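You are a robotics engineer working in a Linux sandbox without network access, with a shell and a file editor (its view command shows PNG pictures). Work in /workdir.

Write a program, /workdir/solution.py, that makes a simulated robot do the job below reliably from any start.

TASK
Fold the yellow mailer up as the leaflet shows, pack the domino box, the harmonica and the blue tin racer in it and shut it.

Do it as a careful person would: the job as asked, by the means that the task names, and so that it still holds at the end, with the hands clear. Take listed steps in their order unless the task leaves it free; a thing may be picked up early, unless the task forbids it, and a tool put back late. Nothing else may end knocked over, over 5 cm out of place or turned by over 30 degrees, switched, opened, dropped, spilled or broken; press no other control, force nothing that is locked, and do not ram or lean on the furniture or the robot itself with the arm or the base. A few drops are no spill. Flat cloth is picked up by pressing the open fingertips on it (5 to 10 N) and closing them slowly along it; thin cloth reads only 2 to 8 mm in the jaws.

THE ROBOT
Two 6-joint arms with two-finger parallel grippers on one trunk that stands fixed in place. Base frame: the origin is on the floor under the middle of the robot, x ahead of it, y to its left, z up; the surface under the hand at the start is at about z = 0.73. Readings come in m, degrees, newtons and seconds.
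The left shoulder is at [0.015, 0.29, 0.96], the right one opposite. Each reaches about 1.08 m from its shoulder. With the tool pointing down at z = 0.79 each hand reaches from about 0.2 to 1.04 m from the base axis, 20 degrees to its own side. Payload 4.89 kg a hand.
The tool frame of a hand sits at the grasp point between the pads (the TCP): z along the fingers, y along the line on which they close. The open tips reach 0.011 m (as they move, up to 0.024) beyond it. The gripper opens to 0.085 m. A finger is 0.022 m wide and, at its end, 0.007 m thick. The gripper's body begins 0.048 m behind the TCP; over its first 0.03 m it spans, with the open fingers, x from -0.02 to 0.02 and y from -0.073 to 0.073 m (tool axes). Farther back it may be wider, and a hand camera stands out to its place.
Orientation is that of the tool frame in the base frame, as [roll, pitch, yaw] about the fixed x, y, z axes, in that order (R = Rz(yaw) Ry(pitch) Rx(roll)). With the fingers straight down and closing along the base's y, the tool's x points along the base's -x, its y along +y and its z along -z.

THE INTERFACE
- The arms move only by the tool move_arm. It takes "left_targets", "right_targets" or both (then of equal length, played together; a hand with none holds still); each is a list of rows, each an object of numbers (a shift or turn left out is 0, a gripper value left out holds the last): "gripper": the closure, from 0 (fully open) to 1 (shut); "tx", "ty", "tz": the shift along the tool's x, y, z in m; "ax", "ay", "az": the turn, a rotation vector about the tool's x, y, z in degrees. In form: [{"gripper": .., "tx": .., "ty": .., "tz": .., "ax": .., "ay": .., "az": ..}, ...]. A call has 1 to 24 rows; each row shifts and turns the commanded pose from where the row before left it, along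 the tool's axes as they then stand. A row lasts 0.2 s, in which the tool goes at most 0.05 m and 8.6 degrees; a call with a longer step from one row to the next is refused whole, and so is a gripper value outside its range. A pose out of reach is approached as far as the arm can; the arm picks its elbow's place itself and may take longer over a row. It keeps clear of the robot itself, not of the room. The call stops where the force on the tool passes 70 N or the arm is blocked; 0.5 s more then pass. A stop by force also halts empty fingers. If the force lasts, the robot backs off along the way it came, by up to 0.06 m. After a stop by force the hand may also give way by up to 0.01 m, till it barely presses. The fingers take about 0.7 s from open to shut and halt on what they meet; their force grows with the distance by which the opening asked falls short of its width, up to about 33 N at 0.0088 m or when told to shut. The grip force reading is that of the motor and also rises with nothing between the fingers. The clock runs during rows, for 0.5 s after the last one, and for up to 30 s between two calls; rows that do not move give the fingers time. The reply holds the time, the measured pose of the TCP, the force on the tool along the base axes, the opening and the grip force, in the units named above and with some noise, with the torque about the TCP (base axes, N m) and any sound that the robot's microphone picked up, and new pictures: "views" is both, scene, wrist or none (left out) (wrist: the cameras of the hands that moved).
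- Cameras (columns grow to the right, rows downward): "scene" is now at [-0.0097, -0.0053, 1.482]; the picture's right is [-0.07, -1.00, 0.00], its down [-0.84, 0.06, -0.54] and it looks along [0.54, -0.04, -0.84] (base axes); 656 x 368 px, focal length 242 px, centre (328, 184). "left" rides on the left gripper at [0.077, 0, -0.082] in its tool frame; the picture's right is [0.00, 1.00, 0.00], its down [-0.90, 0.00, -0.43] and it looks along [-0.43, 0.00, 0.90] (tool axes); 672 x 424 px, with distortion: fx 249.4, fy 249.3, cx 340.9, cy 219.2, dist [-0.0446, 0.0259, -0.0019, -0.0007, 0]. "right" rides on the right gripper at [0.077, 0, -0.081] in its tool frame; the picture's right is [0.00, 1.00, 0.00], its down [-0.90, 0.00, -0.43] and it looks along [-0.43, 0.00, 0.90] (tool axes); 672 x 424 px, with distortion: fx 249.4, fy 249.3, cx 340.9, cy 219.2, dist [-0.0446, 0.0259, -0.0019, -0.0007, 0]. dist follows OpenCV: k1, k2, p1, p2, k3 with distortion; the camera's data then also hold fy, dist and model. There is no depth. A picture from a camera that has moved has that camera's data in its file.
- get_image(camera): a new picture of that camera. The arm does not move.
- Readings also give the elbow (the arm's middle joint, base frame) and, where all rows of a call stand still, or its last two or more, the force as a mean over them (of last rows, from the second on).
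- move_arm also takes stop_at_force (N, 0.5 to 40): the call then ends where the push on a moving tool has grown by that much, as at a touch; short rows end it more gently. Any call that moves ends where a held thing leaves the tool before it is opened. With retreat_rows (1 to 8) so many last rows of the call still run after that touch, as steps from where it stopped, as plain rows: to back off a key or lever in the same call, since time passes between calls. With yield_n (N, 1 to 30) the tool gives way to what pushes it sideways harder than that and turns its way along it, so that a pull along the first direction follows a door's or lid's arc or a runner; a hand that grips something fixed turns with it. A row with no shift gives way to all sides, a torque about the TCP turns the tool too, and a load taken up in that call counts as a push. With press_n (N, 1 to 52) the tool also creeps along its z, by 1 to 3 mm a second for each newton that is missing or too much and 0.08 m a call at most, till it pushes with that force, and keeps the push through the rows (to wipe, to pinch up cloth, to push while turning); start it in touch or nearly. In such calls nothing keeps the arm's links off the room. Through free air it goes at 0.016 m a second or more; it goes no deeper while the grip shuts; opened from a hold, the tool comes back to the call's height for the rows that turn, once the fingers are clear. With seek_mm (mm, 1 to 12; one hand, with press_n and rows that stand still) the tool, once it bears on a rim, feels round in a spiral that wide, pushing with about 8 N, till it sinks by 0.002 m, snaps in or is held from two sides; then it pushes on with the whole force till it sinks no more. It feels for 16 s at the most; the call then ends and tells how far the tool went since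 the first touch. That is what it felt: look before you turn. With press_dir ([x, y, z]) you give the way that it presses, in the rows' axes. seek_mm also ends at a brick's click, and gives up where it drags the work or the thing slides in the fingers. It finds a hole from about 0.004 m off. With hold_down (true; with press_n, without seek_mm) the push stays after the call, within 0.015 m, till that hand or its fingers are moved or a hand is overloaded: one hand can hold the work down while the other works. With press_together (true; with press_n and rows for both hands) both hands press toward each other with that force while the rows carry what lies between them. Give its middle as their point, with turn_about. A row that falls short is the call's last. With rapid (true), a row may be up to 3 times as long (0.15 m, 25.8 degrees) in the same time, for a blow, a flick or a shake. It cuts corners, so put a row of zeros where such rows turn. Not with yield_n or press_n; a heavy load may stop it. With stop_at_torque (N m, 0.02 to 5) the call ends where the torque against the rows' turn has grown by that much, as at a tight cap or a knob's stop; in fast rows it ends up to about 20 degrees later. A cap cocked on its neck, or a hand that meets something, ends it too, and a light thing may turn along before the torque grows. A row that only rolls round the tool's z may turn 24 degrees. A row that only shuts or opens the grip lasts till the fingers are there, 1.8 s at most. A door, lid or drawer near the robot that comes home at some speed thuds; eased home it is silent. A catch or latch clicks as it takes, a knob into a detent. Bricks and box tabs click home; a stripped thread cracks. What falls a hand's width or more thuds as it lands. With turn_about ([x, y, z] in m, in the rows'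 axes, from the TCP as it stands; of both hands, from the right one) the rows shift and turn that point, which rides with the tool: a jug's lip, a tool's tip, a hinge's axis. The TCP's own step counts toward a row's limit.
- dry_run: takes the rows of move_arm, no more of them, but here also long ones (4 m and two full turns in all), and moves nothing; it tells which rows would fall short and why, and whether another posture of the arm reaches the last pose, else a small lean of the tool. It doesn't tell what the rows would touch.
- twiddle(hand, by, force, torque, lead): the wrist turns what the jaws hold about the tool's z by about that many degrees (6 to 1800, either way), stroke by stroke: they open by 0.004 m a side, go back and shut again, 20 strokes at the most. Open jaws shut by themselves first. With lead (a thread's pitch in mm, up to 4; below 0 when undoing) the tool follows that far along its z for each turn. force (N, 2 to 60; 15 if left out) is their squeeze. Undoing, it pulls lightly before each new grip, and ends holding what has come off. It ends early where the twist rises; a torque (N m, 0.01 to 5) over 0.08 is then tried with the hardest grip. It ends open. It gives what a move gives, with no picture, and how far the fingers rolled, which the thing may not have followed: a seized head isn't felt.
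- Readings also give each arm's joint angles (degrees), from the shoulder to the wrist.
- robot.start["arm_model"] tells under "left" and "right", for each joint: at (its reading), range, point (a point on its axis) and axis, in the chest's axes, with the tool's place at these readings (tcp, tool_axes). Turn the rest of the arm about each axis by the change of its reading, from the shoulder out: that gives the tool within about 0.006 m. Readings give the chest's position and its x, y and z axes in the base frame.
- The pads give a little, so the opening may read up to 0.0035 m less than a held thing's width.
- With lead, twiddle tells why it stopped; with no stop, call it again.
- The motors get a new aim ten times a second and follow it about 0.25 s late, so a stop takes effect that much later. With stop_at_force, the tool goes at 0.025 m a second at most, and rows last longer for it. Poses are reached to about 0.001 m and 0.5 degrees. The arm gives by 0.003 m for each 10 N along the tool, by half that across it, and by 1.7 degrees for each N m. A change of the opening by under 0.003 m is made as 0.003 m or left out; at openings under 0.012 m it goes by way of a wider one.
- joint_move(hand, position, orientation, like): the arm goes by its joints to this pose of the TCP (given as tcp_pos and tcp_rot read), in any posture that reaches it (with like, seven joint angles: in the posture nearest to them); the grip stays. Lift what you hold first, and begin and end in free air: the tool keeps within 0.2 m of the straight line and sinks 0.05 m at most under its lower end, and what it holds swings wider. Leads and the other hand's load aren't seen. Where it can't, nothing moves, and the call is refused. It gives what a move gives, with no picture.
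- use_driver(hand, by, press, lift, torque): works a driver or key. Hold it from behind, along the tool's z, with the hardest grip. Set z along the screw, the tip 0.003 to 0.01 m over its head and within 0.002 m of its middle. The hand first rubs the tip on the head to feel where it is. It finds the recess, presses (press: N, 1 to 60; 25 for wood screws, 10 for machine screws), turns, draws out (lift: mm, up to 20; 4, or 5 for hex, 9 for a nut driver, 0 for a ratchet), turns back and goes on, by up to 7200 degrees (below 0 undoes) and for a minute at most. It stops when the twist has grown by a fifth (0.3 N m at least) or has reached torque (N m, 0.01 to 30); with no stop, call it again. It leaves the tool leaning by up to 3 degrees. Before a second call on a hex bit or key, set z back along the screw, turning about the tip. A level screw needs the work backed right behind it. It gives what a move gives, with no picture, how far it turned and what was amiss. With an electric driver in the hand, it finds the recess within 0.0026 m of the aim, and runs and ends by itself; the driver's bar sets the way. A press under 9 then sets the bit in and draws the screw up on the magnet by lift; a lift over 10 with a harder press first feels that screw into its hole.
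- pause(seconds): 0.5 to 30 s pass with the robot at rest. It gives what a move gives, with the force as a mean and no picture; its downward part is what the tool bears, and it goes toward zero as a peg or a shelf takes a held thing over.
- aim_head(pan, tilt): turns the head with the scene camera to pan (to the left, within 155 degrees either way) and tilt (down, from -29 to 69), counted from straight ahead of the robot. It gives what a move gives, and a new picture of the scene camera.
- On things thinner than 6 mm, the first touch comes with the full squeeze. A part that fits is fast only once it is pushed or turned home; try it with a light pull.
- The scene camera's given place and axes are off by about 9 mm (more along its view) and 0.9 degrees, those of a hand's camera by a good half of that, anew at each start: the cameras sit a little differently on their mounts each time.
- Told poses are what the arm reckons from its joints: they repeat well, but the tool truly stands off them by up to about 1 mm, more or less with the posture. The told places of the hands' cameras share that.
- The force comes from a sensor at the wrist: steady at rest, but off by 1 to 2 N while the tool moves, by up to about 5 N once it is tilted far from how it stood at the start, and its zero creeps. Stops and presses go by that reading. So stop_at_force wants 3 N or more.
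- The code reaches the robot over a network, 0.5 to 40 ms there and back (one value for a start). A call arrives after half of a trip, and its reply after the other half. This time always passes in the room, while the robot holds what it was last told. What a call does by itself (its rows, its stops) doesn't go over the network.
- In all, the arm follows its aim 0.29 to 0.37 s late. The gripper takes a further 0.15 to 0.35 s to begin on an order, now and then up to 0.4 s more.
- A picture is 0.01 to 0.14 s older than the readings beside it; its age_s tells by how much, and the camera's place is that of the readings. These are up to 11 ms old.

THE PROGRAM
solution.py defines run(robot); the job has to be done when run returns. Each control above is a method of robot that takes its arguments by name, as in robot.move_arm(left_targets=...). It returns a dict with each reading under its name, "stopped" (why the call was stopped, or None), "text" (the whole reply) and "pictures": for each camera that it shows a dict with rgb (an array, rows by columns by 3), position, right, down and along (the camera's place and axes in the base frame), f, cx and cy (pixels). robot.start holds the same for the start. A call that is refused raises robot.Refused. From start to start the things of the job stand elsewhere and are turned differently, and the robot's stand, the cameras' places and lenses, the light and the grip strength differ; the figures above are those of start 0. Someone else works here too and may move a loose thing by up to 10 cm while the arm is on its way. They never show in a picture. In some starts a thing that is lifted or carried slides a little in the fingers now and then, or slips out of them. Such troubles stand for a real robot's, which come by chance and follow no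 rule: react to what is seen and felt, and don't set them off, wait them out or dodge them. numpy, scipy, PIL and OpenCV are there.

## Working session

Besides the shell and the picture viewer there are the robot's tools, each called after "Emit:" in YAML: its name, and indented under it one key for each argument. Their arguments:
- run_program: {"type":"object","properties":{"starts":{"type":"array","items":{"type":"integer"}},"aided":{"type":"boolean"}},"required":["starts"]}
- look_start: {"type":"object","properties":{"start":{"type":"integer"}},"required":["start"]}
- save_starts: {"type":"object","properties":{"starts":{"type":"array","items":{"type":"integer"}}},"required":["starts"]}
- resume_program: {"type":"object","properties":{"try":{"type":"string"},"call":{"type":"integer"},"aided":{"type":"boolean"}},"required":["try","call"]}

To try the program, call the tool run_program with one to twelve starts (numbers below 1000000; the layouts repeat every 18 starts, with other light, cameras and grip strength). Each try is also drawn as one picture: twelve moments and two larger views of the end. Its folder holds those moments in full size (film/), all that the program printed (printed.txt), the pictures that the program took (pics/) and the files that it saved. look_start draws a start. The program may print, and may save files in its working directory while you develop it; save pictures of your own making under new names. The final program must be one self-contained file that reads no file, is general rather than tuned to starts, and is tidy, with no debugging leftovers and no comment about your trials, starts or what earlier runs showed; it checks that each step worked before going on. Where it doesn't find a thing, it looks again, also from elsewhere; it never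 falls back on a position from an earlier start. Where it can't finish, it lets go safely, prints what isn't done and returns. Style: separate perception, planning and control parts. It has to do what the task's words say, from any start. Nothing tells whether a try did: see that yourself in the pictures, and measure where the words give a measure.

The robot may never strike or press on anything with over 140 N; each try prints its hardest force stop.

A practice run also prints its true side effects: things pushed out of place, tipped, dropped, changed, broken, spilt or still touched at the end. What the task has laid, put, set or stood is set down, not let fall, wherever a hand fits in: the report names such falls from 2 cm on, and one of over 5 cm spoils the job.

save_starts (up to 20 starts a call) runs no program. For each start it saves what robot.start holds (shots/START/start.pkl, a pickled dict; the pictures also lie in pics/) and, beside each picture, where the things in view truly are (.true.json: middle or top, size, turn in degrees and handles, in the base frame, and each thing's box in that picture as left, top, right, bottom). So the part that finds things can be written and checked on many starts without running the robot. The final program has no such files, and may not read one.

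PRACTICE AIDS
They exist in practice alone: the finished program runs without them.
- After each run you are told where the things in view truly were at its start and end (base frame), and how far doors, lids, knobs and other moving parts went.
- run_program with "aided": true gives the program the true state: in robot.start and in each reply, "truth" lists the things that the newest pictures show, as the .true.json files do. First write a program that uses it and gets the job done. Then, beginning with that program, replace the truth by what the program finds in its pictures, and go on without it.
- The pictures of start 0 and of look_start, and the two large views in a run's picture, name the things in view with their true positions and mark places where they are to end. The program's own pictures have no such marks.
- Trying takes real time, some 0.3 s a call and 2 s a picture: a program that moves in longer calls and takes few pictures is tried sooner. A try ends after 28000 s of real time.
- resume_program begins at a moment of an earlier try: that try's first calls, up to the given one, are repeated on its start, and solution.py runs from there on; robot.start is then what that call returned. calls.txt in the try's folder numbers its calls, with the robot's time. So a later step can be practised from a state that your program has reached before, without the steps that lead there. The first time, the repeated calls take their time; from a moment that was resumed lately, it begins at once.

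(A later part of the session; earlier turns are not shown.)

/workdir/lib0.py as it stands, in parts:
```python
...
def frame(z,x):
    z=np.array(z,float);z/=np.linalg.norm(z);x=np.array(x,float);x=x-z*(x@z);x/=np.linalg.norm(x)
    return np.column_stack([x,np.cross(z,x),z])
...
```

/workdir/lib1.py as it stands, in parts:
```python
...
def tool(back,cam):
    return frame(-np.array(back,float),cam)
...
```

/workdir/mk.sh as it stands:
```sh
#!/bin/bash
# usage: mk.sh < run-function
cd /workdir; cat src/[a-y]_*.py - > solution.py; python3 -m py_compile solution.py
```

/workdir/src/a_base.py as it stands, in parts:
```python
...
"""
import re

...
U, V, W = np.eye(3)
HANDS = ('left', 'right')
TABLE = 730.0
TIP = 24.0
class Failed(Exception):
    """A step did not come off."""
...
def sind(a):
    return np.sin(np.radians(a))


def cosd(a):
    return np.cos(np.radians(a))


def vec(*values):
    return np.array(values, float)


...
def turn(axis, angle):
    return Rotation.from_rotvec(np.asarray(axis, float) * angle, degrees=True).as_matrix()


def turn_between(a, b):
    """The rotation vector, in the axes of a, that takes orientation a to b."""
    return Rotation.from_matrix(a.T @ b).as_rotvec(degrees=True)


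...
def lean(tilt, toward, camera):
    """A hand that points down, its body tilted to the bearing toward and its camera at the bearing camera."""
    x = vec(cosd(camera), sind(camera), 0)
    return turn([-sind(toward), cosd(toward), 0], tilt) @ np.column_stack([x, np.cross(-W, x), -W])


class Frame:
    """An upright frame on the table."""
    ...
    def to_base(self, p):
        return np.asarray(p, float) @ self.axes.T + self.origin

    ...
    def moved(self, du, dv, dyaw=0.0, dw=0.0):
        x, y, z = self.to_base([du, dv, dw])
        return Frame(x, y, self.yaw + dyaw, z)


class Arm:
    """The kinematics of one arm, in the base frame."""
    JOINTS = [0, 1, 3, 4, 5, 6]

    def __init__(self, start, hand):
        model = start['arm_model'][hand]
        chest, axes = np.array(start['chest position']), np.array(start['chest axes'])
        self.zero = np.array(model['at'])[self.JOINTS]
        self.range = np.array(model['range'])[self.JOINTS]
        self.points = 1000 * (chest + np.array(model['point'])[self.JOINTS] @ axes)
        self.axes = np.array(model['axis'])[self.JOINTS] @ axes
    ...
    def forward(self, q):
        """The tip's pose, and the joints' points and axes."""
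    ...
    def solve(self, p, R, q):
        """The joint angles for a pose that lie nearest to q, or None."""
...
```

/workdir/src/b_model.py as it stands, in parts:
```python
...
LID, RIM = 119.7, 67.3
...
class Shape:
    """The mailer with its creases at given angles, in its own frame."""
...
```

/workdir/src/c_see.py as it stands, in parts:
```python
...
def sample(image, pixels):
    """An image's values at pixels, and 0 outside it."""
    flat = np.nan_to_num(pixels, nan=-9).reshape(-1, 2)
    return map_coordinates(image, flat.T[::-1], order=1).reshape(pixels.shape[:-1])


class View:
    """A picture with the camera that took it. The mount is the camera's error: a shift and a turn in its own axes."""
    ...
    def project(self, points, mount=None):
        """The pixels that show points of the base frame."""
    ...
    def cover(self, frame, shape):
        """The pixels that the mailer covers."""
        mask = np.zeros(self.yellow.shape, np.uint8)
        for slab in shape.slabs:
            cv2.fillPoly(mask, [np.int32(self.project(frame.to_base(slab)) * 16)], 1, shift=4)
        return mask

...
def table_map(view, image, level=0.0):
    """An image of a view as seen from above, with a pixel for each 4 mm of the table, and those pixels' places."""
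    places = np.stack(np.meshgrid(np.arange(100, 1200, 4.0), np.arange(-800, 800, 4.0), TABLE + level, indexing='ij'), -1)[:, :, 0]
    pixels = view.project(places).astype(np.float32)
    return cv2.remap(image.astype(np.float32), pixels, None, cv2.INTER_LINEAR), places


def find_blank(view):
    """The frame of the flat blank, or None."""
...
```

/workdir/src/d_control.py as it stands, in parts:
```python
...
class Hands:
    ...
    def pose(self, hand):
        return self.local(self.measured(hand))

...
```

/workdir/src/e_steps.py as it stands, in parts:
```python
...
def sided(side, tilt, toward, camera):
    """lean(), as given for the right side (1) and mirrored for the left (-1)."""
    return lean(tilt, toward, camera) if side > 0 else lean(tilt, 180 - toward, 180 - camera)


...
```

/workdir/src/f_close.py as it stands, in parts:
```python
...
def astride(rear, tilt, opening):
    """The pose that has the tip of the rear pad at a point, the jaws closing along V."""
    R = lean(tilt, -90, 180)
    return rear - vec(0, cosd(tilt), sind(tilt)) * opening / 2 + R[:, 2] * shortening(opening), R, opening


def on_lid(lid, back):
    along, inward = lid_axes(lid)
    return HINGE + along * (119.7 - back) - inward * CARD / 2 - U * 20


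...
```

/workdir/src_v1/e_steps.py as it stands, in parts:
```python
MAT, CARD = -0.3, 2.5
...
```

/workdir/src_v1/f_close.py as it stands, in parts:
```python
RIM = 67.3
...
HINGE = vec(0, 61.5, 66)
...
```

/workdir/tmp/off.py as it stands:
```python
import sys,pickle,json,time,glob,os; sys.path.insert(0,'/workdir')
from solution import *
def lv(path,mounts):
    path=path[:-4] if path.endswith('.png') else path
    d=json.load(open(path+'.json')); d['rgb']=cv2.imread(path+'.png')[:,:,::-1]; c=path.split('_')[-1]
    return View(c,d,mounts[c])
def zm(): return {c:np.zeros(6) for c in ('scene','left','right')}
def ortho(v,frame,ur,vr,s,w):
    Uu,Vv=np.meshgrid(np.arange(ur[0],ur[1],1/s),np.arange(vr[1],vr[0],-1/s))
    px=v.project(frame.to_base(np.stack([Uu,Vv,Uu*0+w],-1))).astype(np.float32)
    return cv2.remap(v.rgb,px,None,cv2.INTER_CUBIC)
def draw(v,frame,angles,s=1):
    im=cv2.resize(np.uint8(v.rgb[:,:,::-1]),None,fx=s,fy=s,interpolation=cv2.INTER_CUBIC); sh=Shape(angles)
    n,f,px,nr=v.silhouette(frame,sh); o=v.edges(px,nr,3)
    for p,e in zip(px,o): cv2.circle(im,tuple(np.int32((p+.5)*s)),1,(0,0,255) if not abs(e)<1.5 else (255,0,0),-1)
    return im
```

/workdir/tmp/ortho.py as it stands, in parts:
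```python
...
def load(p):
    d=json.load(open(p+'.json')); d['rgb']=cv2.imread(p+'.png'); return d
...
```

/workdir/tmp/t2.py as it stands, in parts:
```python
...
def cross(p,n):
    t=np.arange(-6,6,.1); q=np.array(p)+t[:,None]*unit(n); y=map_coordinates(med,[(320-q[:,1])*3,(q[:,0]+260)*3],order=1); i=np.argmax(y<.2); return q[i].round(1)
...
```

```bash
cd /workdir; cat > tmp/t3.py <<'E'
from off import *
S=pickle.load(open('shots/14/start.pkl','rb')); arms={k:Arm(S,k) for k in HANDS}
def ear2(s): return vec(140*s,-125,13),sided(s,48,0,-90)
def show(n,hand,pose,x,y):
    f=Frame(x,y,-90); a=arms[hand]; p,R=f.to_base(pose[0]),f.axes@pose[1]; q=a.zero
    for t in np.linspace(0,1,8): q=a.solve(a.tip+(p-a.tip)*t,a.tool@turn(turn_between(a.tool,R),t),q)
    pts=a.forward(q)[2]; print(n,q.round(),'el',pts[2].round(),'w',*pts[3:].round(),'cam',(p+R[:,0]*85-R[:,2]*115).round())
show('earL','left',ear2(-1),460,60);show('earL','left',ear2(-1),443,150);show('earL','left',ear2(-1),385,240)
show('earR','right',ear2(1),426,60);show('earR','right',ear2(1),341,150)
l=astride(on_lid(158,48),33,85)
show('lid','left',l,353,150);show('lid','left',l,455,240);show('pry','left',(vec(-256,0,0),sided(-1,0,0,0)),338,150)
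pin=vec(0,61.5+184.5*cosd(138)+31.5*cosd(108),1+184.5*sind(138)+31.5*sind(108)),lean(18,-90,180)
show('OK pinch','left',pin,330,240);show('OK pinch','left',pin,330,60);show('OK front','right',(vec(30,-150,20),lean(0,0,-90)),330,60);show('OK lid','left',l,330,60)
E
python3 tmp/t3.py
```

```text
earL [-25.  22. 159. 157.  47. -34.] el [ 207.  479. 1355.] w [199. 476. 963.] [252. 360. 963.] [334. 323. 854.] cam [250. 285. 820.]
earL [-45.  14. 159. 135.  58. -56.] el [ 140.  490. 1372.] w [172. 522. 983.] [262. 432. 983.] [318. 413. 854.] cam [233. 375. 820.]
earL [-70.  10. 159. 123.  75. -76.] el [  92.  489. 1378.] w [117. 556. 993.] [236. 513. 993.] [260. 503. 854.] cam [175. 465. 820.]
earR [  2.  39. 159. 201.  42.   3.] el [ 329. -404. 1289.] w [ 205. -408.  917.] [ 201. -281.  917.] [ 301. -204.  854.] cam [ 216. -165.  820.]
earR [ 28.  51. 155. 234.  49.  38.] el [ 351. -261. 1226.] w [ 196. -342.  875.] [ 137. -229.  875.] [ 216. -114.  854.] cam [131. -75. 820.]
lid [ 36.  21. 159. 207. 109. -59.] el [ 176.  326. 1358.] w [178. 325. 966.] [103. 222. 966.] [229. 170. 929.] cam [257. 255. 886.]
lid [  7.  23. 159. 216.  94. -85.] el [ 227.  394. 1350.] w [208. 396. 959.] [193. 270. 959.] [331. 260. 929.] cam [359. 345. 886.]
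pry [ -26.    9.  160.  168.   90. -116.] el [ 122.  442. 1380.] w [192. 476. 996.] [248. 362. 996.] [338. 406. 896.] cam [338. 491. 845.]
OK pinch [ 20. -45. 158. 130.  96. -71.] el [-223.  515. 1263.] w [ 116.  392. 1108.] [  73.  273. 1108.] [ 193.  240. 1042.] cam [209. 325. 994.]
OK pinch [ 53.  -5. 138. 144. 104. -38.] el [  32.  446. 1384.] w [ 205.  215. 1118.] [ 104.  139. 1118.] [ 193.   60. 1042.] cam [209. 145. 994.]
OK front [ 58.  21. 129. 150.  90.  58.] el [ 134. -287. 1357.] w [ 236. -122. 1016.] [ 128.  -55. 1016.] [180.  30. 916.] cam [ 95.  30. 865.]
OK lid [ 52.  20. 147. 189. 116. -43.] el [ 144.  299. 1359.] w [196. 231. 976.] [ 95. 154. 976.] [207.  80. 929.] cam [234. 165. 886.]
```

```bash
cd /workdir; rm src/d_control.py src/e_steps.py src/f_close.py; python3 - <<'E'
p='src/a_base.py'; s=open(p).read()
s=s[:s.index('\n\nclass Arm:')]
s=s.replace("HANDS = ('left', 'right')\n","HANDS = {-1: 'left', 1: 'right'}\n")
open(p,'w').write(s)
E
cat >> src/c_see.py <<'E'


class Room:
    """Where the mat is and what else stands on it, as distances over the table."""

    def __init__(self, view, frame):
        green, places = table_map(view, view.green)
        blank = table_map(view, view.cover(frame, Shape({})))[0] > 0.5
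        green = cv2.morphologyEx(np.uint8(green > 0.5), cv2.MORPH_CLOSE, np.ones((3, 3)))
        free = cv2.morphologyEx(green, cv2.MORPH_OPEN, np.ones((4, 4))) | cv2.dilate(np.uint8(blank), np.ones((7, 7)))
        labels = cv2.connectedComponents(free)[1]
        corners = cv2.findNonZero(green * (labels == np.median(labels[blank])))
        if corners is None:
            raise Failed('the mat under the mailer is not to be seen')
        mat = cv2.fillConvexPoly(np.zeros_like(green), cv2.convexHull(corners), 1)
        taken = cv2.morphologyEx(cv2.erode(mat, np.ones((5, 5))) * (1 - free), cv2.MORPH_OPEN, np.ones((4, 4)))
        self.corner = places[0, 0]
        self.support, self.space = (4 * cv2.distanceTransform(mask, cv2.DIST_L2, 5) for mask in (mat, 1 - taken))

    def at(self, distances, points):
        return sample(distances, (points - self.corner)[..., 1::-1] / 4)
E
cat > src/d_plan.py <<'E'


# ---------------------------------------------------------------- planning: poses of the hands
# Each is given for the right hand at work and the left one holding; Hand mirrors them for the other way round.

UPRIGHT = lean(0, 0, -90)
PARK = vec(185, 40, 185), UPRIGHT
OTHER_PARK = vec(-185, 40, 185), UPRIGHT


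def stand_out(R, direction):
    """How far the shut tip stands out from its middle in a direction."""
    return 11 * abs(R[:, 0] @ direction) + 7.5 * abs(R[:, 1] @ direction)


def shortening(opening):
    """How far the finger tips draw back from the shut tip as they open."""
    return 57.2 - np.sqrt(57.5 ** 2 - (opening / 2 - 5.5) ** 2)


def pressing(u, v, R, level=MAT + CARD):
    return vec(u, v, level + stand_out(R, W)), R


def backed(pose, distance):
    return pose[0] - pose[1][:, 2] * distance, *pose[1:]


def shifted(pose, shift):
    return pose[0] + shift, *pose[1:]


HOLD_BEHIND = pressing(30, 45, lean(35, 115, 115))
HOLD_LID = pressing(0, 175, lean(35, -120, -120))
HOLD_SIDE = pressing(-158, -15, lean(40, 180, -90))
HOLD_UNDER_LID = pressing(-62, -33, lean(14, 180, -90))
HOLD_FLOOR = pressing(-25, -8, lean(22, 180, 180))
HOLD_RIM = pressing(-108, -25, lean(20, 180, 180), RIM - 5)
DRAG = vec(0, 0, MAT + CARD - shortening(85)), UPRIGHT

Flap = namedtuple('Flap', 'crease out length tool force top')
FRONT_FLAP = Flap(vec(30, -61.5, 0), -V, 65, UPRIGHT, 23, 80)
TUCK_FLAP = Flap(vec(0, 246, 0), V, 58, UPRIGHT, 23, 84)
SIDE_FLAP = Flap(vec(172.5, 0, 0), U, 66.8, lean(0, 0, 0), 15, 88)


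def prying(flap, angle=0.0, depth=0.0):
    """The side of the tip against the edge of a flap, which stands at an angle."""
    radius = flap.length - depth
    return (flap.crease + flap.out * (stand_out(flap.tool, flap.out) + radius * cosd(angle))
            + W * (MAT - 0.7 + radius * sind(angle)), flap.tool)


def behind_front(angle):
    """The tip against the outside of the front wall."""
    return vec(30, -72.5 - 55 * cosd(angle) - 1.25 * sind(angle), 1.25 + 55 * sind(angle) - 1.25 * cosd(angle)), UPRIGHT


def swinging_lid(angle):
    """The tuck flap pinched, with the back wall and the lid in one line at an angle."""
    flap = np.clip(angle - 10, 90, 108)
    return (vec(0, 61.5 + 184.5 * cosd(angle) + 31.5 * cosd(flap), 1 + 184.5 * sind(angle) + 31.5 * sind(flap)),
            lean(flap - 90, -90, 0))


def behind_back(angle):
    """The tip against the outside of the back wall, from under the lid."""
    R, face = lean(45, 65, 65), vec(0, sind(angle), -cosd(angle))
    return vec(-45, 61.5 + 52 * cosd(angle), 1.25 + 52 * sind(angle)) + face * (CARD / 2 + stand_out(R, face)), R


def behind_ear(end, angle, radius=43):
    """The tip against the outside of the ear at the front (end -1) or at the back (1)."""
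    R = lean(48, 14 if end < 0 else 0, -90)
    along, face = vec(cosd(angle), -end * sind(angle), 0), vec(sind(angle), end * cosd(angle), 0)
    return vec(100, 64 * end, 13) + along * radius + face * (CARD / 2 + stand_out(R, face)), R


def lid_axes(angle):
    """The directions along the lid and out of its inner face, for its angle from lying back flat."""
    return vec(0, cosd(angle), sind(angle)), vec(0, -sind(angle), cosd(angle))


def on_wing(lid, angle):
    """The wing pinched at its outer edge."""
    along, inward = lid_axes(lid)
    out = U * cosd(angle) + inward * sind(angle)
    x, z = out * sind(28) - along * cosd(28), -out * cosd(28) - along * sind(28)
    return HINGE + U * 92 + along * 66 + out * 28, np.column_stack([x, np.cross(z, x), z])


def on_tuck(lid, angle):
    """The tuck flap pinched at its edge."""
    return HINGE + lid_axes(lid)[0] * LID + lid_axes(lid + angle)[0] * 31 + U * 20, lean(lid + angle - 90, -90, 0)


def on_lid(lid, back):
    """A point on the outside of the lid, some way back from the tuck flap's crease."""
    along, inward = lid_axes(lid)
    return HINGE + along * (LID - back) - inward * CARD / 2 + U * 20


def astride(rear, tilt, opening):
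    """The jaws open along V, with the tip of the rear pad at a point."""
    R = lean(tilt, -90, 0)
    return rear - vec(0, cosd(tilt), sind(tilt)) * opening / 2 + R[:, 2] * shortening(opening), R, opening


def on_corner(lid, flap, down, opening=50):
    """One finger tip on the lid and the other on the tuck flap, some way down from its crease."""
    along, inward = lid_axes(lid + flap)
    front = HINGE + lid_axes(lid)[0] * LID + along * down - inward * CARD / 2 + U * 20
    gap = front - on_lid(lid, 0)
    ahead = gap @ lid_axes(lid)[0]
    rear = on_lid(lid, np.sqrt(opening ** 2 - gap @ gap + ahead ** 2) - ahead)
    _, across, up = rear - front
    return astride(rear, np.degrees(np.arctan2(up, across)), opening)


# ---------------------------------------------------------------- planning: where the mailer has to lie

SHOULDER = vec(60, 420, 960)

Stage = namedtuple('Stage', 'work hold both_sides spread spots bases')
FLAPS = [(u, v) for u in (-240, 240) for v in (-58, 0, 58)] + [(u, v) for u in (-160, 160) for v in (-110, 110)]
FLAT = FLAPS + [(u, v) for u in (-148, 148) for v in (180, 220)] + [(u, 302) for u in (-80, 0, 80)]
BOX = [(u, v) for u in (-106, 0, 106) for v in (-64, 0, 64)]
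STAGES = {
    'front': Stage([prying(FRONT_FLAP, depth=-20), behind_front(157)], [HOLD_BEHIND, backed(HOLD_BEHIND, 110)],
                   False, FLAT, [], []),
    'back': Stage([prying(TUCK_FLAP, depth=-8), shifted(prying(TUCK_FLAP, depth=-8), W * 90), swinging_lid(138),
                   behind_back(75), behind_back(160), (vec(215, 150, 60), behind_back(0)[1])],
                  [HOLD_LID, backed(HOLD_LID, 110), HOLD_SIDE, HOLD_UNDER_LID],
                  False, FLAT, [(-20, 334), (20, 334), (150, 290), (270, 290)], [(0, 325), (-170, -15)]),
    'sides': Stage([behind_ear(-1, -30, 80), behind_ear(-1, 155), behind_ear(1, -30, 80), prying(SIDE_FLAP, depth=-8),
                    (vec(100, -25, 0), lean(28, 90, -90))], [HOLD_FLOOR, backed(HOLD_FLOOR, 110)],
                   True, FLAPS, [(270, 0), (255, -125), (255, 125), (100, 200)], []),
    'wings': Stage([backed(on_wing(45, 0), 70), on_wing(45, 90), on_wing(45, 149)], [HOLD_RIM],
                   True, BOX, [(100, 200)], []),
    'lid': Stage([backed(on_tuck(43, 5), 60), on_tuck(43, 104), on_corner(158, 110, 34)[:2]], [HOLD_RIM],
                 False, BOX, [(100, 200)], [])}


def in_reach(arm, points, tools, margin=0.0):
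    """Whether the left (-1) or right (1) arm can take poses of the base frame with its elbow and wrist at ease."""
    mirror = vec(1, -arm, 1)
    x, z = tools[..., 0] * mirror, tools[..., 2] * mirror
    wrist = points * mirror - 266 * z - SHOULDER
    away = np.hypot(wrist[..., 0], wrist[..., 1])
    heading = np.arctan2(wrist[..., 1], wrist[..., 0]) + np.arcsin(np.minimum(133 / away, 1))
    axis = np.stack([np.sin(heading), -np.cos(heading), 0 * heading], -1)
    link = np.cross(axis, z)
    bend = np.linalg.norm(link, axis=-1)
    link = link / bend[..., None]
    span = np.linalg.norm(wrist - 133 * axis - 100 * link, axis=-1)
    return ((span > 178 + margin) & (span < 806 - margin) & (away > 170 + margin) & (wrist[..., 0] > 20 + margin)
            & (bend > 0.3) & ((x * link).sum(-1) < cosd(8 + margin / 2)))


class Places:
    """The frames to which the mailer might be slid, nearest first."""

    def __init__(self, frame, room):
        shifts = np.arange(-240, 241, 12.0)
        moves = np.stack(np.meshgrid(shifts, shifts, np.arange(-50, 51, 5.0)), -1).reshape(-1, 3)
        self.frame, self.room = frame, room
        self.moves = moves[np.argsort(np.linalg.norm(moves * (1, 1, 2.2), axis=1), kind='stable')]

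    def frames(self, moves):
        return (self.frame.to_base(moves * (1, 1, 0)),
                Rotation.from_rotvec(W * (self.frame.yaw + moves[:, 2:]), degrees=True).as_matrix())

    def least(self, distances, moves, points):
        origins, axes = self.frames(moves)
        return np.min([self.room.at(distances, origins + axes @ vec(u, v, 0)) for u, v in points], 0)

    def reached(self, moves, arm, side, poses, margin):
        origins, axes = self.frames(moves)
        mirror = vec(side, 1, 1)
        return np.all([in_reach(arm, origins + axes @ (p * mirror), axes @ (R * mirror[:, None]), margin)
                       for p, R in poses], 0)

    def suit(self, moves, stage, side, margin):
        """Which moves leave the mailer where a stage can be worked from a side."""
        spots, bases = ([(u * side, v) for u, v in points] for points in (stage.spots, stage.bases))
        return ((self.least(self.room.space, moves, stage.spread + spots) > 8 + margin)
                & (self.least(self.room.support, moves, BOX + bases) > 10 + margin)
                & self.reached(moves, side, side, stage.work + [PARK], margin)
                & self.reached(moves, -side, side, stage.hold + [OTHER_PARK], margin))

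    def fit(self, moves, stage, margin):
        return (np.all if stage.both_sides else np.any)([self.suit(moves, stage, side, margin) for side in (-1, 1)], 0)

    def side_for(self, stage, side):
        """The side from which a stage can be worked as the mailer lies, the given one if it will do; or None."""
        here = self.moves[:1]
        if not self.fit(here, stage, 0)[0]:
            return None
        return side if self.suit(here, stage, side, 0)[0] else -side

    def best(self, stages):
        """The shortest move that suits the first stage and as many of those after it as can be; or None."""
        spread = stages[0].spread
        clear = min(self.least(self.room.space, self.moves[:1], spread)[0], 6) - 1
        moves = self.moves[self.least(self.room.support, self.moves, BOX) > 10]
        for part in (0.25, 0.5, 0.75):
            moves = moves[self.least(self.room.space, moves * part, spread) > clear]
        for margin in (12, 5):
            choice = moves[self.fit(moves, stages[0], margin)]
            for stage in stages[1:] if len(choice) else ():
                kept = choice[self.fit(choice, stage, margin)]
                if not len(kept):
                    break
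                choice = kept
            if len(choice):
                return choice[0]
        return None
E
sed -i 's/^import re$/import re\nfrom collections import namedtuple/' src/a_base.py
mv src/y_dev.py src/y_dev.old; ./mk.sh </dev/null
cat > tmp/t4.py <<'E'
from off import *
tiles=[]
for i in range(18):
    s=pickle.load(open(f'shots/{i}/start.pkl','rb')); m=zm(); vs=[View(c,s['pictures'][c],m[c]) for c in m]
    f=find_blank(vs[0]); f=fit(vs,f,{},cameras=tuple(m))[0]; room=Room(vs[0],f); t=time.time()
    im=cv2.remap(vs[0].rgb,vs[0].project(table_map(vs[0],vs[0].green)[1]).astype(np.float32),None,1)[:,:,::-1].astype(np.uint8).copy()
    im[room.space==0]=im[room.space==0]//2+np.uint8([0,0,120]); im[(room.support>0)&(room.support<6)]=(255,0,255)
    out=[]; names=list(STAGES)
    for k,n in enumerate(names):
        P=Places(f,room); sd=P.side_for(STAGES[n],1 if n=='front' else -1)
        if sd is None:
            mv=P.best([STAGES[x] for x in names[k:]])
            if mv is None: out.append(n+' NONE'); continue
            f=f.moved(*mv); sd=Places(f,room).side_for(STAGES[n],1 if n=='front' else -1); out.append(f'{n}:{mv}->({f.origin[0]:.0f},{f.origin[1]:.0f},{f.yaw:.0f})')
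            q=(f.to_base([(u,v,0) for u,v in STAGES[n].spread])-room.corner)[:,1::-1]/4
            for p in q: cv2.circle(im,tuple(np.int32(p)),2,[(255,0,0),(255,255,0),(255,255,255),(0,0,0),(0,255,0)][k],-1)
        out.append(n[0]+'%+d'%sd)
    print(i,*out,'%.1fs'%(time.time()-t)); tiles.append(im[::-1,::-1][20:,40:350])
cv2.imwrite('tmp/a.png',np.vstack([np.hstack(tiles[k:k+6]) for k in (0,6,12)]))
E
python3 tmp/t4.py
```

```text
0 f+1 back:[-48. -24.  -5.]->(368,204,-107) b+1 s-1 w-1 l+1 0.2s
1 f+1 b-1 sides:[-12.  36. -25.]->(405,122,-92) s-1 w-1 l-1 0.2s
2 f+1 back:[-84.   0. -40.]->(420,282,-140) b+1 s-1 wings:[24. 24.  0.]->(417,248,-140) w-1 l-1 0.4s
3 f+1 back:[  0. -12. -30.]->(422,204,-134) b+1 s-1 w-1 l-1 0.2s
4 f+1 back:[-72. -36. -50.]->(474,215,-134) b+1 s-1 wings:[48. 36. 10.]->(467,155,-124) w-1 l+1 0.3s
5 f+1 b-1 sides:[-24.  60. -20.]->(440,304,-73) s-1 wings:[ 96. -72. -15.]->(400,191,-88) w-1 l-1 0.4s
6 f+1 b-1 s-1 w-1 l-1 0.0s
7 f+1 b-1 sides:[  0.  24. -15.]->(435,51,-90) s-1 w-1 l-1 0.2s
8 f+1 b-1 sides:[  0.   0. -10.]->(424,93,-90) s-1 w-1 l-1 0.2s
9 f+1 b-1 sides:[-12.  36. -10.]->(394,131,-93) s-1 w-1 l-1 0.2s
10 f+1 back:[-72.  24. -35.]->(434,268,-137) b+1 s-1 wings:[36. 36.  0.]->(432,217,-137) w-1 l-1 0.4s
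11 f+1 b-1 sides:[-12.   0.  10.]->(431,109,-89) s-1 w-1 l-1 0.2s
12 f+1 back:[  0. -60. -10.]->(442,194,-101) b+1 s-1 wings:[24.  0.  5.]->(437,171,-96) w-1 l-1 0.3s
13 f+1 b-1 sides:[  0.   0. -20.]->(405,188,-89) s-1 w-1 l-1 0.2s
14 f+1 back:[-12. -12. -45.]->(427,226,-136) b+1 s-1 w-1 l-1 0.2s
15 f+1 back:[-12. 108.  25.]->(447,244,-49) b-1 sides:[-24.  24. -25.]->(449,278,-74) s-1 wings:[ 84. -48.  -5.]->(426,184,-79) w-1 l-1 0.6s
16 f-1 back NONE sides:[12. 12. 15.]->(690,202,-115) s-1 wings NONE lid:[ 12. -24. -30.]->(663,201,-145) l+1 0.9s
17 f+1 back:[-84. -24.  -5.]->(388,181,-93) b+1 s-1 w-1 l-1 0.2s
```

View /workdir/tmp/a.png

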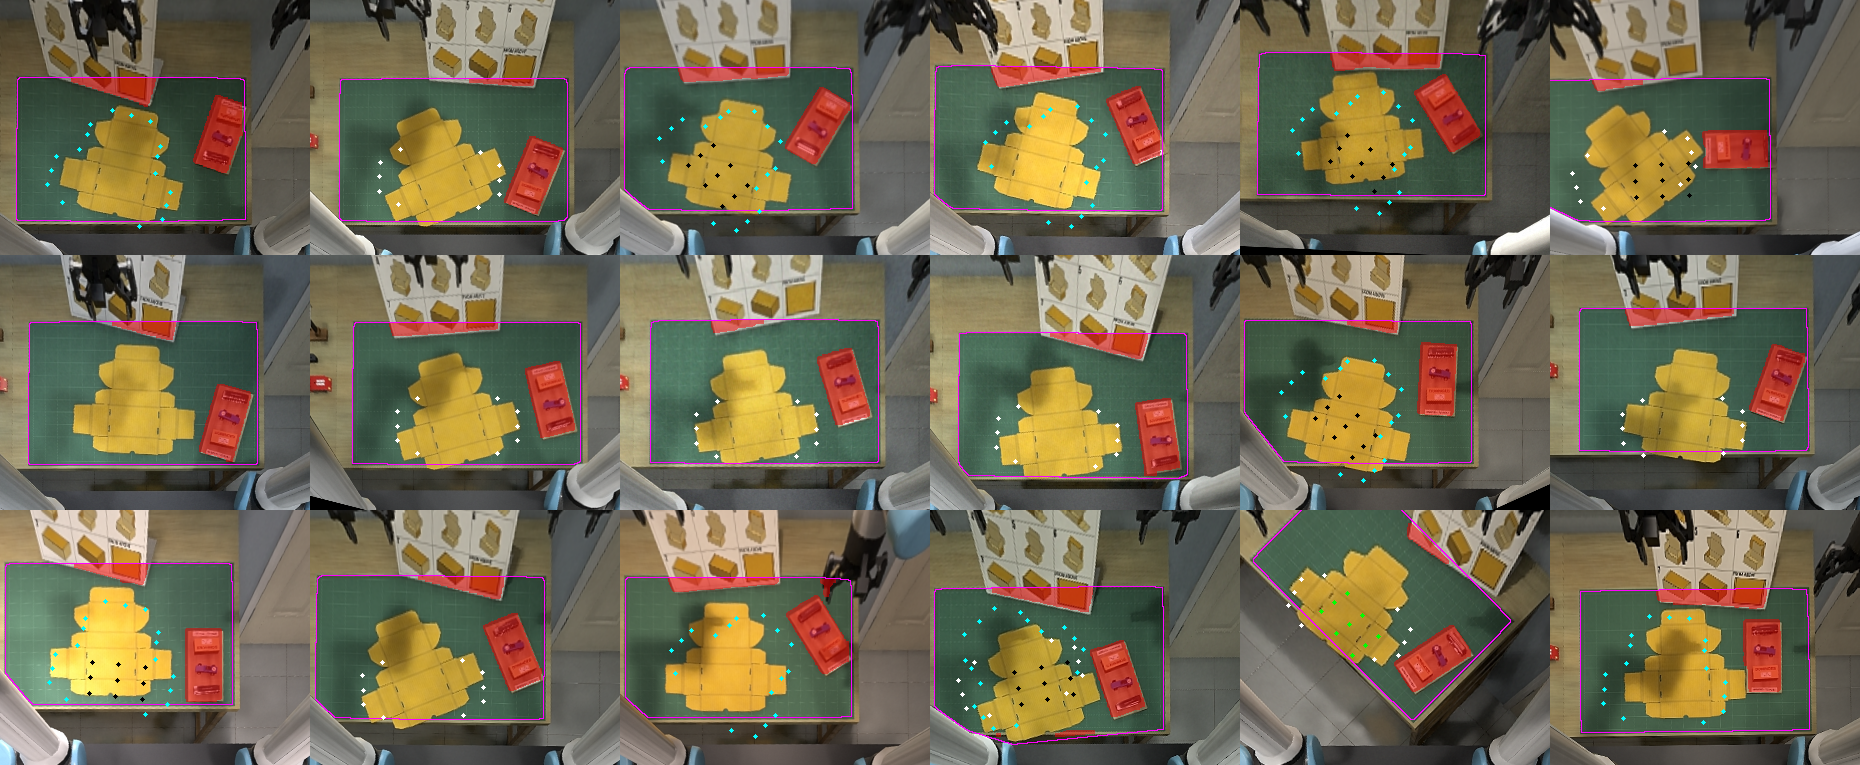

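```bash
cd /workdir; cat > tmp/t5.py <<'E'
from off import *
def info(arm,p,R):
    mirror = vec(1, -arm, 1)
    x, z = R[:, 0] * mirror, R[:, 2] * mirror
    wrist = p * mirror - 266 * z - SHOULDER
    away = np.hypot(*wrist[:2]); heading = np.arctan2(wrist[1], wrist[0]) + np.arcsin(min(133 / away, 1))
    axis = vec(np.sin(heading), -np.cos(heading), 0); link = np.cross(axis, z); bend = np.linalg.norm(link); link/=bend
    return '%d/%d'%(np.linalg.norm(wrist - 133 * axis - 100 * link),np.degrees(np.arccos(x@link)))+('b%.1f'%bend if bend<.5 else '')+('' if in_reach(arm,p,R) else '!')
def row(f,side,work,hold=()):
    m=vec(side,1,1); return ' '.join([info(side,f.to_base(p*m),f.axes@(R*m[:,None])) for p,R in work]+['|']+[info(-side,f.to_base(p*m),f.axes@(R*m[:,None])) for p,R in hold])
if __name__=='__main__':
  for a in [(440,213,-91),(380,200,-100),(400,100,-90),(680,205,-140),(560,130,-130)]:
    f=Frame(*a); print(a)
    for n,st in STAGES.items():
        for sd in (-1,1): print('  ',n,sd,row(f,sd,st.work,st.hold))
  f=Frame(380,200,-100)
  for tw,cam in ((65,65),(65,40),(55,40),(55,30)):
    print(tw,cam,row(f,-1,[(p,lean(45,tw,cam)) for p,R in STAGES['back'].work[3:]]))
E
python3 tmp/t5.py
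```

```text
(440, 213, -91)
   front -1 153/171! 282/174 | 713/58 745/54
   front 1 532/121 591/130 | 492/23 558/21
   back -1 623/174 634/174 223/105 578/20 505/20 633/4! | 605/169 544/168 361/148 500/134
   back 1 833/145! 842/145! 581/149 773/50 719/54 683/32 | 342/153 274/148 280/133 235/169
   sides -1 256/123 298/140 421/136 266/61 390/176 | 518/134 493/131
   sides 1 301/150 433/141 452/156 415/121 611/145 | 261/80 287/73
   wings -1 592/62 317/176 493/111 | 449/130
   wings 1 531/105b0.4 571/137 831/81! | 254/67
   lid -1 749/92 253/95 208/99 | 449/130
   lid 1 922/114! 587/128 562/144 | 254/67
(380, 200, -100)
   front -1 100/179! 237/179 | 633/69 653/64
   front 1 525/106 552/117 | 453/20 522/18
   back -1 583/177 595/177 184/97 541/17 466/17 609/1! | 545/159 492/156 284/132 453/120
   back 1 741/137 751/137 579/164 680/61 636/66 553/38 | 300/148 233/141 270/125 197/161
   sides -1 252/117 279/133 409/130 244/53 352/171 | 466/148 437/146
   sides 1 242/126 368/124 344/143 339/136 537/133 | 224/72 261/64
   wings -1 580/60 280/170 443/114 | 391/144
   wings 1 381/121b0.3 520/124 788/73 | 229/58
   lid -1 713/90 203/90 159/91! | 391/144
   lid 1 822/120! 554/144 546/159 | 229/58
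(400, 100, -90)
   front -1 218/145 314/155 | 608/51 647/47
   front 1 407/125 472/136 | 494/35 551/31
   back -1 625/164 636/164 285/128 574/29 505/31 582/11 | 492/175 428/174 255/167 382/142
   back 1 732/150 742/150 461/146 674/44 616/47 614/24 | 356/167 286/165 203/147 239/168
   sides -1 167/133! 242/158 345/148 221/77 388/170 | 401/127 383/122
   sides 1 192/177 323/158 367/175 309/109 504/152 | 262/101 270/93
   wings -1 513/67 326/166 548/96 | 338/119
   wings 1 492/85 459/144 712/84 | 227/87
   lid -1 743/99 299/108 262/121 | 338/119
   lid 1 832/109! 467/123 439/140 | 227/87
(680, 205, -140)
   front -1 431/123 543/134 | 738/100 725/95
   front 1 770/83 744/92 | 742/8 817/8!
   back -1 839/151! 847/151! 434/36 824/5! 755/7! 1009/12! | 699/132 671/128 470/93 650/91
   back 1 800/113 809/113! 821/172! 750/95 740/102 518/76 | 623/108 601/102 772/114 595/127
   sides -1 773/112 748/118 889/116! 709/34 690/140 | 652/176 617/176
   sides 1 471/84 550/89 445/102 510/175 666/102 | 616/37 660/35
   wings -1 1047/54! 621/133 593/178 | 581/177
   wings 1 421/155 693/94 946/58! | 661/33
   lid -1 960/68! 497/56 463/39 | 581/177
   lid 1 838/144! 770/174 776/175 | 661/33
(560, 130, -130)
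   front -1 312/144 450/153 | 627/87 628/81
   front 1 612/90 603/101 | 672/4! 746/3!
   back -1 788/165 797/165 331/58 760/4! 686/3! 897/4! | 570/143 532/139 323/106 504/101
   back 1 712/124 722/124 667/179 653/79 628/86 465/54 | 530/127 487/121 604/124 469/143
   sides -1 595/119 597/127 734/125 560/46 596/155 | 511/166 476/165
   sides 1 314/95 408/101 327/119 368/160 544/115 | 494/53 530/50
   wings -1 900/58! 516/150 561/154 | 436/166
   wings 1 309/173b0.4 558/105 820/64! | 520/47
   lid -1 914/78! 405/72 358/60 | 436/166
   lid 1 772/132 618/170 624/176 | 520/47
65 65 541/17 466/17 609/1! |
65 40 541/42 466/42 609/26 |
55 40 517/38 441/38 599/21 |
55 30 517/48 441/48 599/31 |
```

```bash
cd /workdir; python3 - <<'E'
p='src/d_plan.py'; s=open(p).read()
s=s.replace("lean(35, 115, 115))","lean(35, 115, 160))").replace("lean(45, 65, 65), vec","lean(45, 62, 35), vec")
s=s.replace("DRAG = vec(0, 0, MAT + CARD - shortening(85)), UPRIGHT\n","TOW_FLAT = vec(0, 0, MAT + CARD - shortening(85)), UPRIGHT\nTOW_WALL = vec(45, -61.5, 42), lean(0, 0, 0)\n")
a=s.index("Stage = namedtuple"); b=s.index("def in_reach")
s=s[:a]+'''# A stage lists the sides from which it may be worked, the extreme poses of the working and of the holding hand, the
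# mailer's outline, further spots that have to be free, and spots that have to lie on the mat.
Stage = namedtuple('Stage', 'sides work hold outline spots bases')
BOX = [(u, v) for u in (-106, 0, 106) for v in (-64, 0, 64)]
CROSS = [(u, v) for u in (-240, 240) for v in (-58, 0, 58)] + [(u, v) for u in (-160, 160) for v in (-110, 110)]
FLAT = CROSS + [(u, v) for u in (-148, 148) for v in (180, 220)] + [(u, 302) for u in (-80, 0, 80)]
BEHIND = [(-100, 200), (100, 200)]
STAGES = {
    'front': Stage((1, -1), [prying(FRONT_FLAP, depth=-20), behind_front(157)], [HOLD_BEHIND, backed(HOLD_BEHIND, 110)],
                   FLAT, [], []),
    'swing': Stage((-1, 1), [prying(TUCK_FLAP, depth=-8), shifted(prying(TUCK_FLAP, depth=-8), W * 90), swinging_lid(138)],
                   [HOLD_LID, backed(HOLD_LID, 110), HOLD_SIDE], FLAT, [(-20, 334), (20, 334)], [(0, 325), (-160, -15)]),
    'back': Stage((-1, 1), [behind_back(75), behind_back(160), BESIDE_LID], [HOLD_UNDER_LID],
                  CROSS, [(0, 290), (150, 280), (280, 260)], []),
    **{('ears', side): Stage((side,), [behind_ear(-1, -30, 80), behind_ear(-1, 155), behind_ear(1, -30, 80)],
                             [HOLD_FLOOR, backed(HOLD_FLOOR, 110)], CROSS, BEHIND + [(255, -110), (255, 0), (255, 125)], [])
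       for side in (1, -1)},
    **{('wall', side): Stage((side,), [prying(SIDE_FLAP, depth=-8), (vec(100, -25, 0), lean(28, 90, -90))],
                             [HOLD_FLOOR, backed(HOLD_FLOOR, 110)], CROSS, BEHIND + [(270, 0)], [])
       for side in (-1, 1)},
    **{('wing', side): Stage((side,), [backed(on_wing(45, 28), 65), on_wing(55, 90), on_wing(65, 150)], [HOLD_RIM],
                             BOX, BEHIND, [])
       for side in (1, -1)},
    'lid': Stage((-1, 1), [backed(on_tuck(50, 28), 60), on_tuck(40, 104), astride(on_lid(40, 8), -40, 85)[:2],
                           on_corner(158, 110, 34)[:2]], [HOLD_RIM], BOX, BEHIND, [])}


'''+s[b:]
s=s.replace('''def behind_ear(''','''BESIDE_LID = vec(215, 150, 60), behind_back(0)[1]


def behind_ear(''',1)
a=s.index("    def suit(self")
s=s[:a]+'''    def suit(self, moves, stage, side, margin):
        """Which moves leave the mailer where a stage can be worked from a side."""
        spots, bases = ([(u * side, v) for u, v in points] for points in (stage.spots, stage.bases))
        return ((self.least(self.room.space, moves, stage.outline + spots) > 8 + margin)
                & (self.least(self.room.support, moves, BOX + bases) > 4 + margin / 2)
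                & self.reached(moves, side, side, stage.work + [PARK], margin)
                & self.reached(moves, -side, side, stage.hold + [OTHER_PARK], margin))

    def side_for(self, stage):
        """The side from which a stage can be worked as the mailer lies, or None."""
        return next((side for side in stage.sides if self.suit(self.moves[:1], stage, side, 0)[0]), None)

    def best(self, stages):
        """The shortest move that suits the first stage and as many of those after it as can be; or None."""
        outline = stages[0].outline
        clear = min(self.least(self.room.space, self.moves[:1], outline)[0], 6) - 1
        moves = self.moves[self.least(self.room.support, self.moves, BOX) > 4]
        for part in (0.25, 0.5, 0.75):
            moves = moves[self.least(self.room.space, moves * part, outline) > clear]
        for margin in (10, 4):
            choice, best = moves, None
            for stage in stages:
                choice = choice[np.any([self.suit(choice, stage, side, margin) for side in stage.sides], 0)]
                if not len(choice) or best is not None and self.cost(choice[0]) > self.cost(best) + 40:
                    break
                best = choice[0]
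            if best is not None:
                return best
        return None
'''
s=s.replace("self.moves = moves[np.argsort(np.linalg.norm(moves * (1, 1, 2.2), axis=1), kind='stable')]\n","""self.moves = moves[np.argsort(self.cost(moves), kind='stable')]

    @staticmethod
    def cost(moves):
        return np.linalg.norm(moves * (1, 1, 2.5), axis=-1)
""")
open(p,'w').write(s)
p='tmp/t4.py'; s=open(p).read()
s=s.replace(",1 if n=='front' else -1","").replace(".spread",".outline").replace("n+' NONE'","f'{n} NONE'").replace("n[0]+'%+d'%sd","'%+d'%sd").replace("(0,255,0)][k]","(0,255,0)][k%5]")
open(p,'w').write(s)
E
./mk.sh </dev/null; python3 tmp/t4.py
```

```text
0 +1 swing:[-12. -24.   5.]->(360,169,-97) -1 -1 +1 -1 -1 +1 +1 -1 +1 0.2s
1 +1 -1 -1 ('ears', 1):[-12.  36. -25.]->(405,122,-92) +1 -1 -1 +1 +1 -1 -1 0.2s
2 +1 -1 -1 +1 -1 -1 +1 +1 -1 -1 0.1s
3 +1 -1 -1 +1 -1 -1 +1 +1 -1 -1 0.0s
4 +1 swing:[  0. -24. -10.]->(494,145,-94) -1 -1 +1 -1 -1 +1 +1 -1 -1 0.2s
5 +1 -1 -1 ('ears', 1):[-24.  60. -20.]->(440,304,-73) +1 -1 -1 +1 ('wing', 1):[ 60. -12.   0.]->(446,243,-73) +1 -1 -1 0.3s
6 +1 -1 -1 +1 -1 -1 +1 +1 -1 -1 0.0s
7 +1 -1 -1 +1 ('ears', -1):[  0.  24. -15.]->(435,51,-90) -1 -1 +1 +1 -1 -1 0.2s
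8 +1 -1 -1 +1 ('ears', -1):[  0.   0. -10.]->(424,93,-90) -1 -1 +1 +1 -1 -1 0.2s
9 +1 -1 -1 +1 ('ears', -1):[  0.   0. -15.]->(360,115,-98) -1 -1 +1 +1 -1 -1 0.2s
10 +1 -1 -1 +1 -1 -1 +1 +1 -1 +1 0.0s
11 +1 -1 -1 ('ears', 1):[-12.  12.   5.]->(443,108,-94) +1 -1 -1 +1 +1 -1 -1 0.2s
12 +1 -1 -1 +1 -1 -1 +1 +1 -1 -1 0.0s
13 +1 -1 -1 +1 ('ears', -1):[  0.   0. -20.]->(405,188,-89) -1 -1 +1 +1 -1 -1 0.2s
14 +1 -1 -1 +1 -1 -1 +1 +1 -1 -1 0.0s
15 +1 -1 -1 ('ears', 1):[-36.  72. -10.]->(406,257,-84) +1 -1 -1 +1 ('wing', 1):[24. 12.  5.]->(420,234,-79) +1 -1 -1 0.3s
16 -1 swing:[  0.   0. -30.]->(688,219,-160) -1 back:[-12.   0.  20.]->(699,223,-140) +1 +1 ('ears', -1):[ 0.  0. 30.]->(699,223,-110) -1 -1 +1 ('wing', 1):[ 96. -24.  40.]->(644,141,-70) +1 -1 -1 0.7s
17 +1 swing:[-48. -24. -10.]->(389,145,-98) -1 -1 +1 -1 -1 +1 +1 -1 -1 0.2s
```

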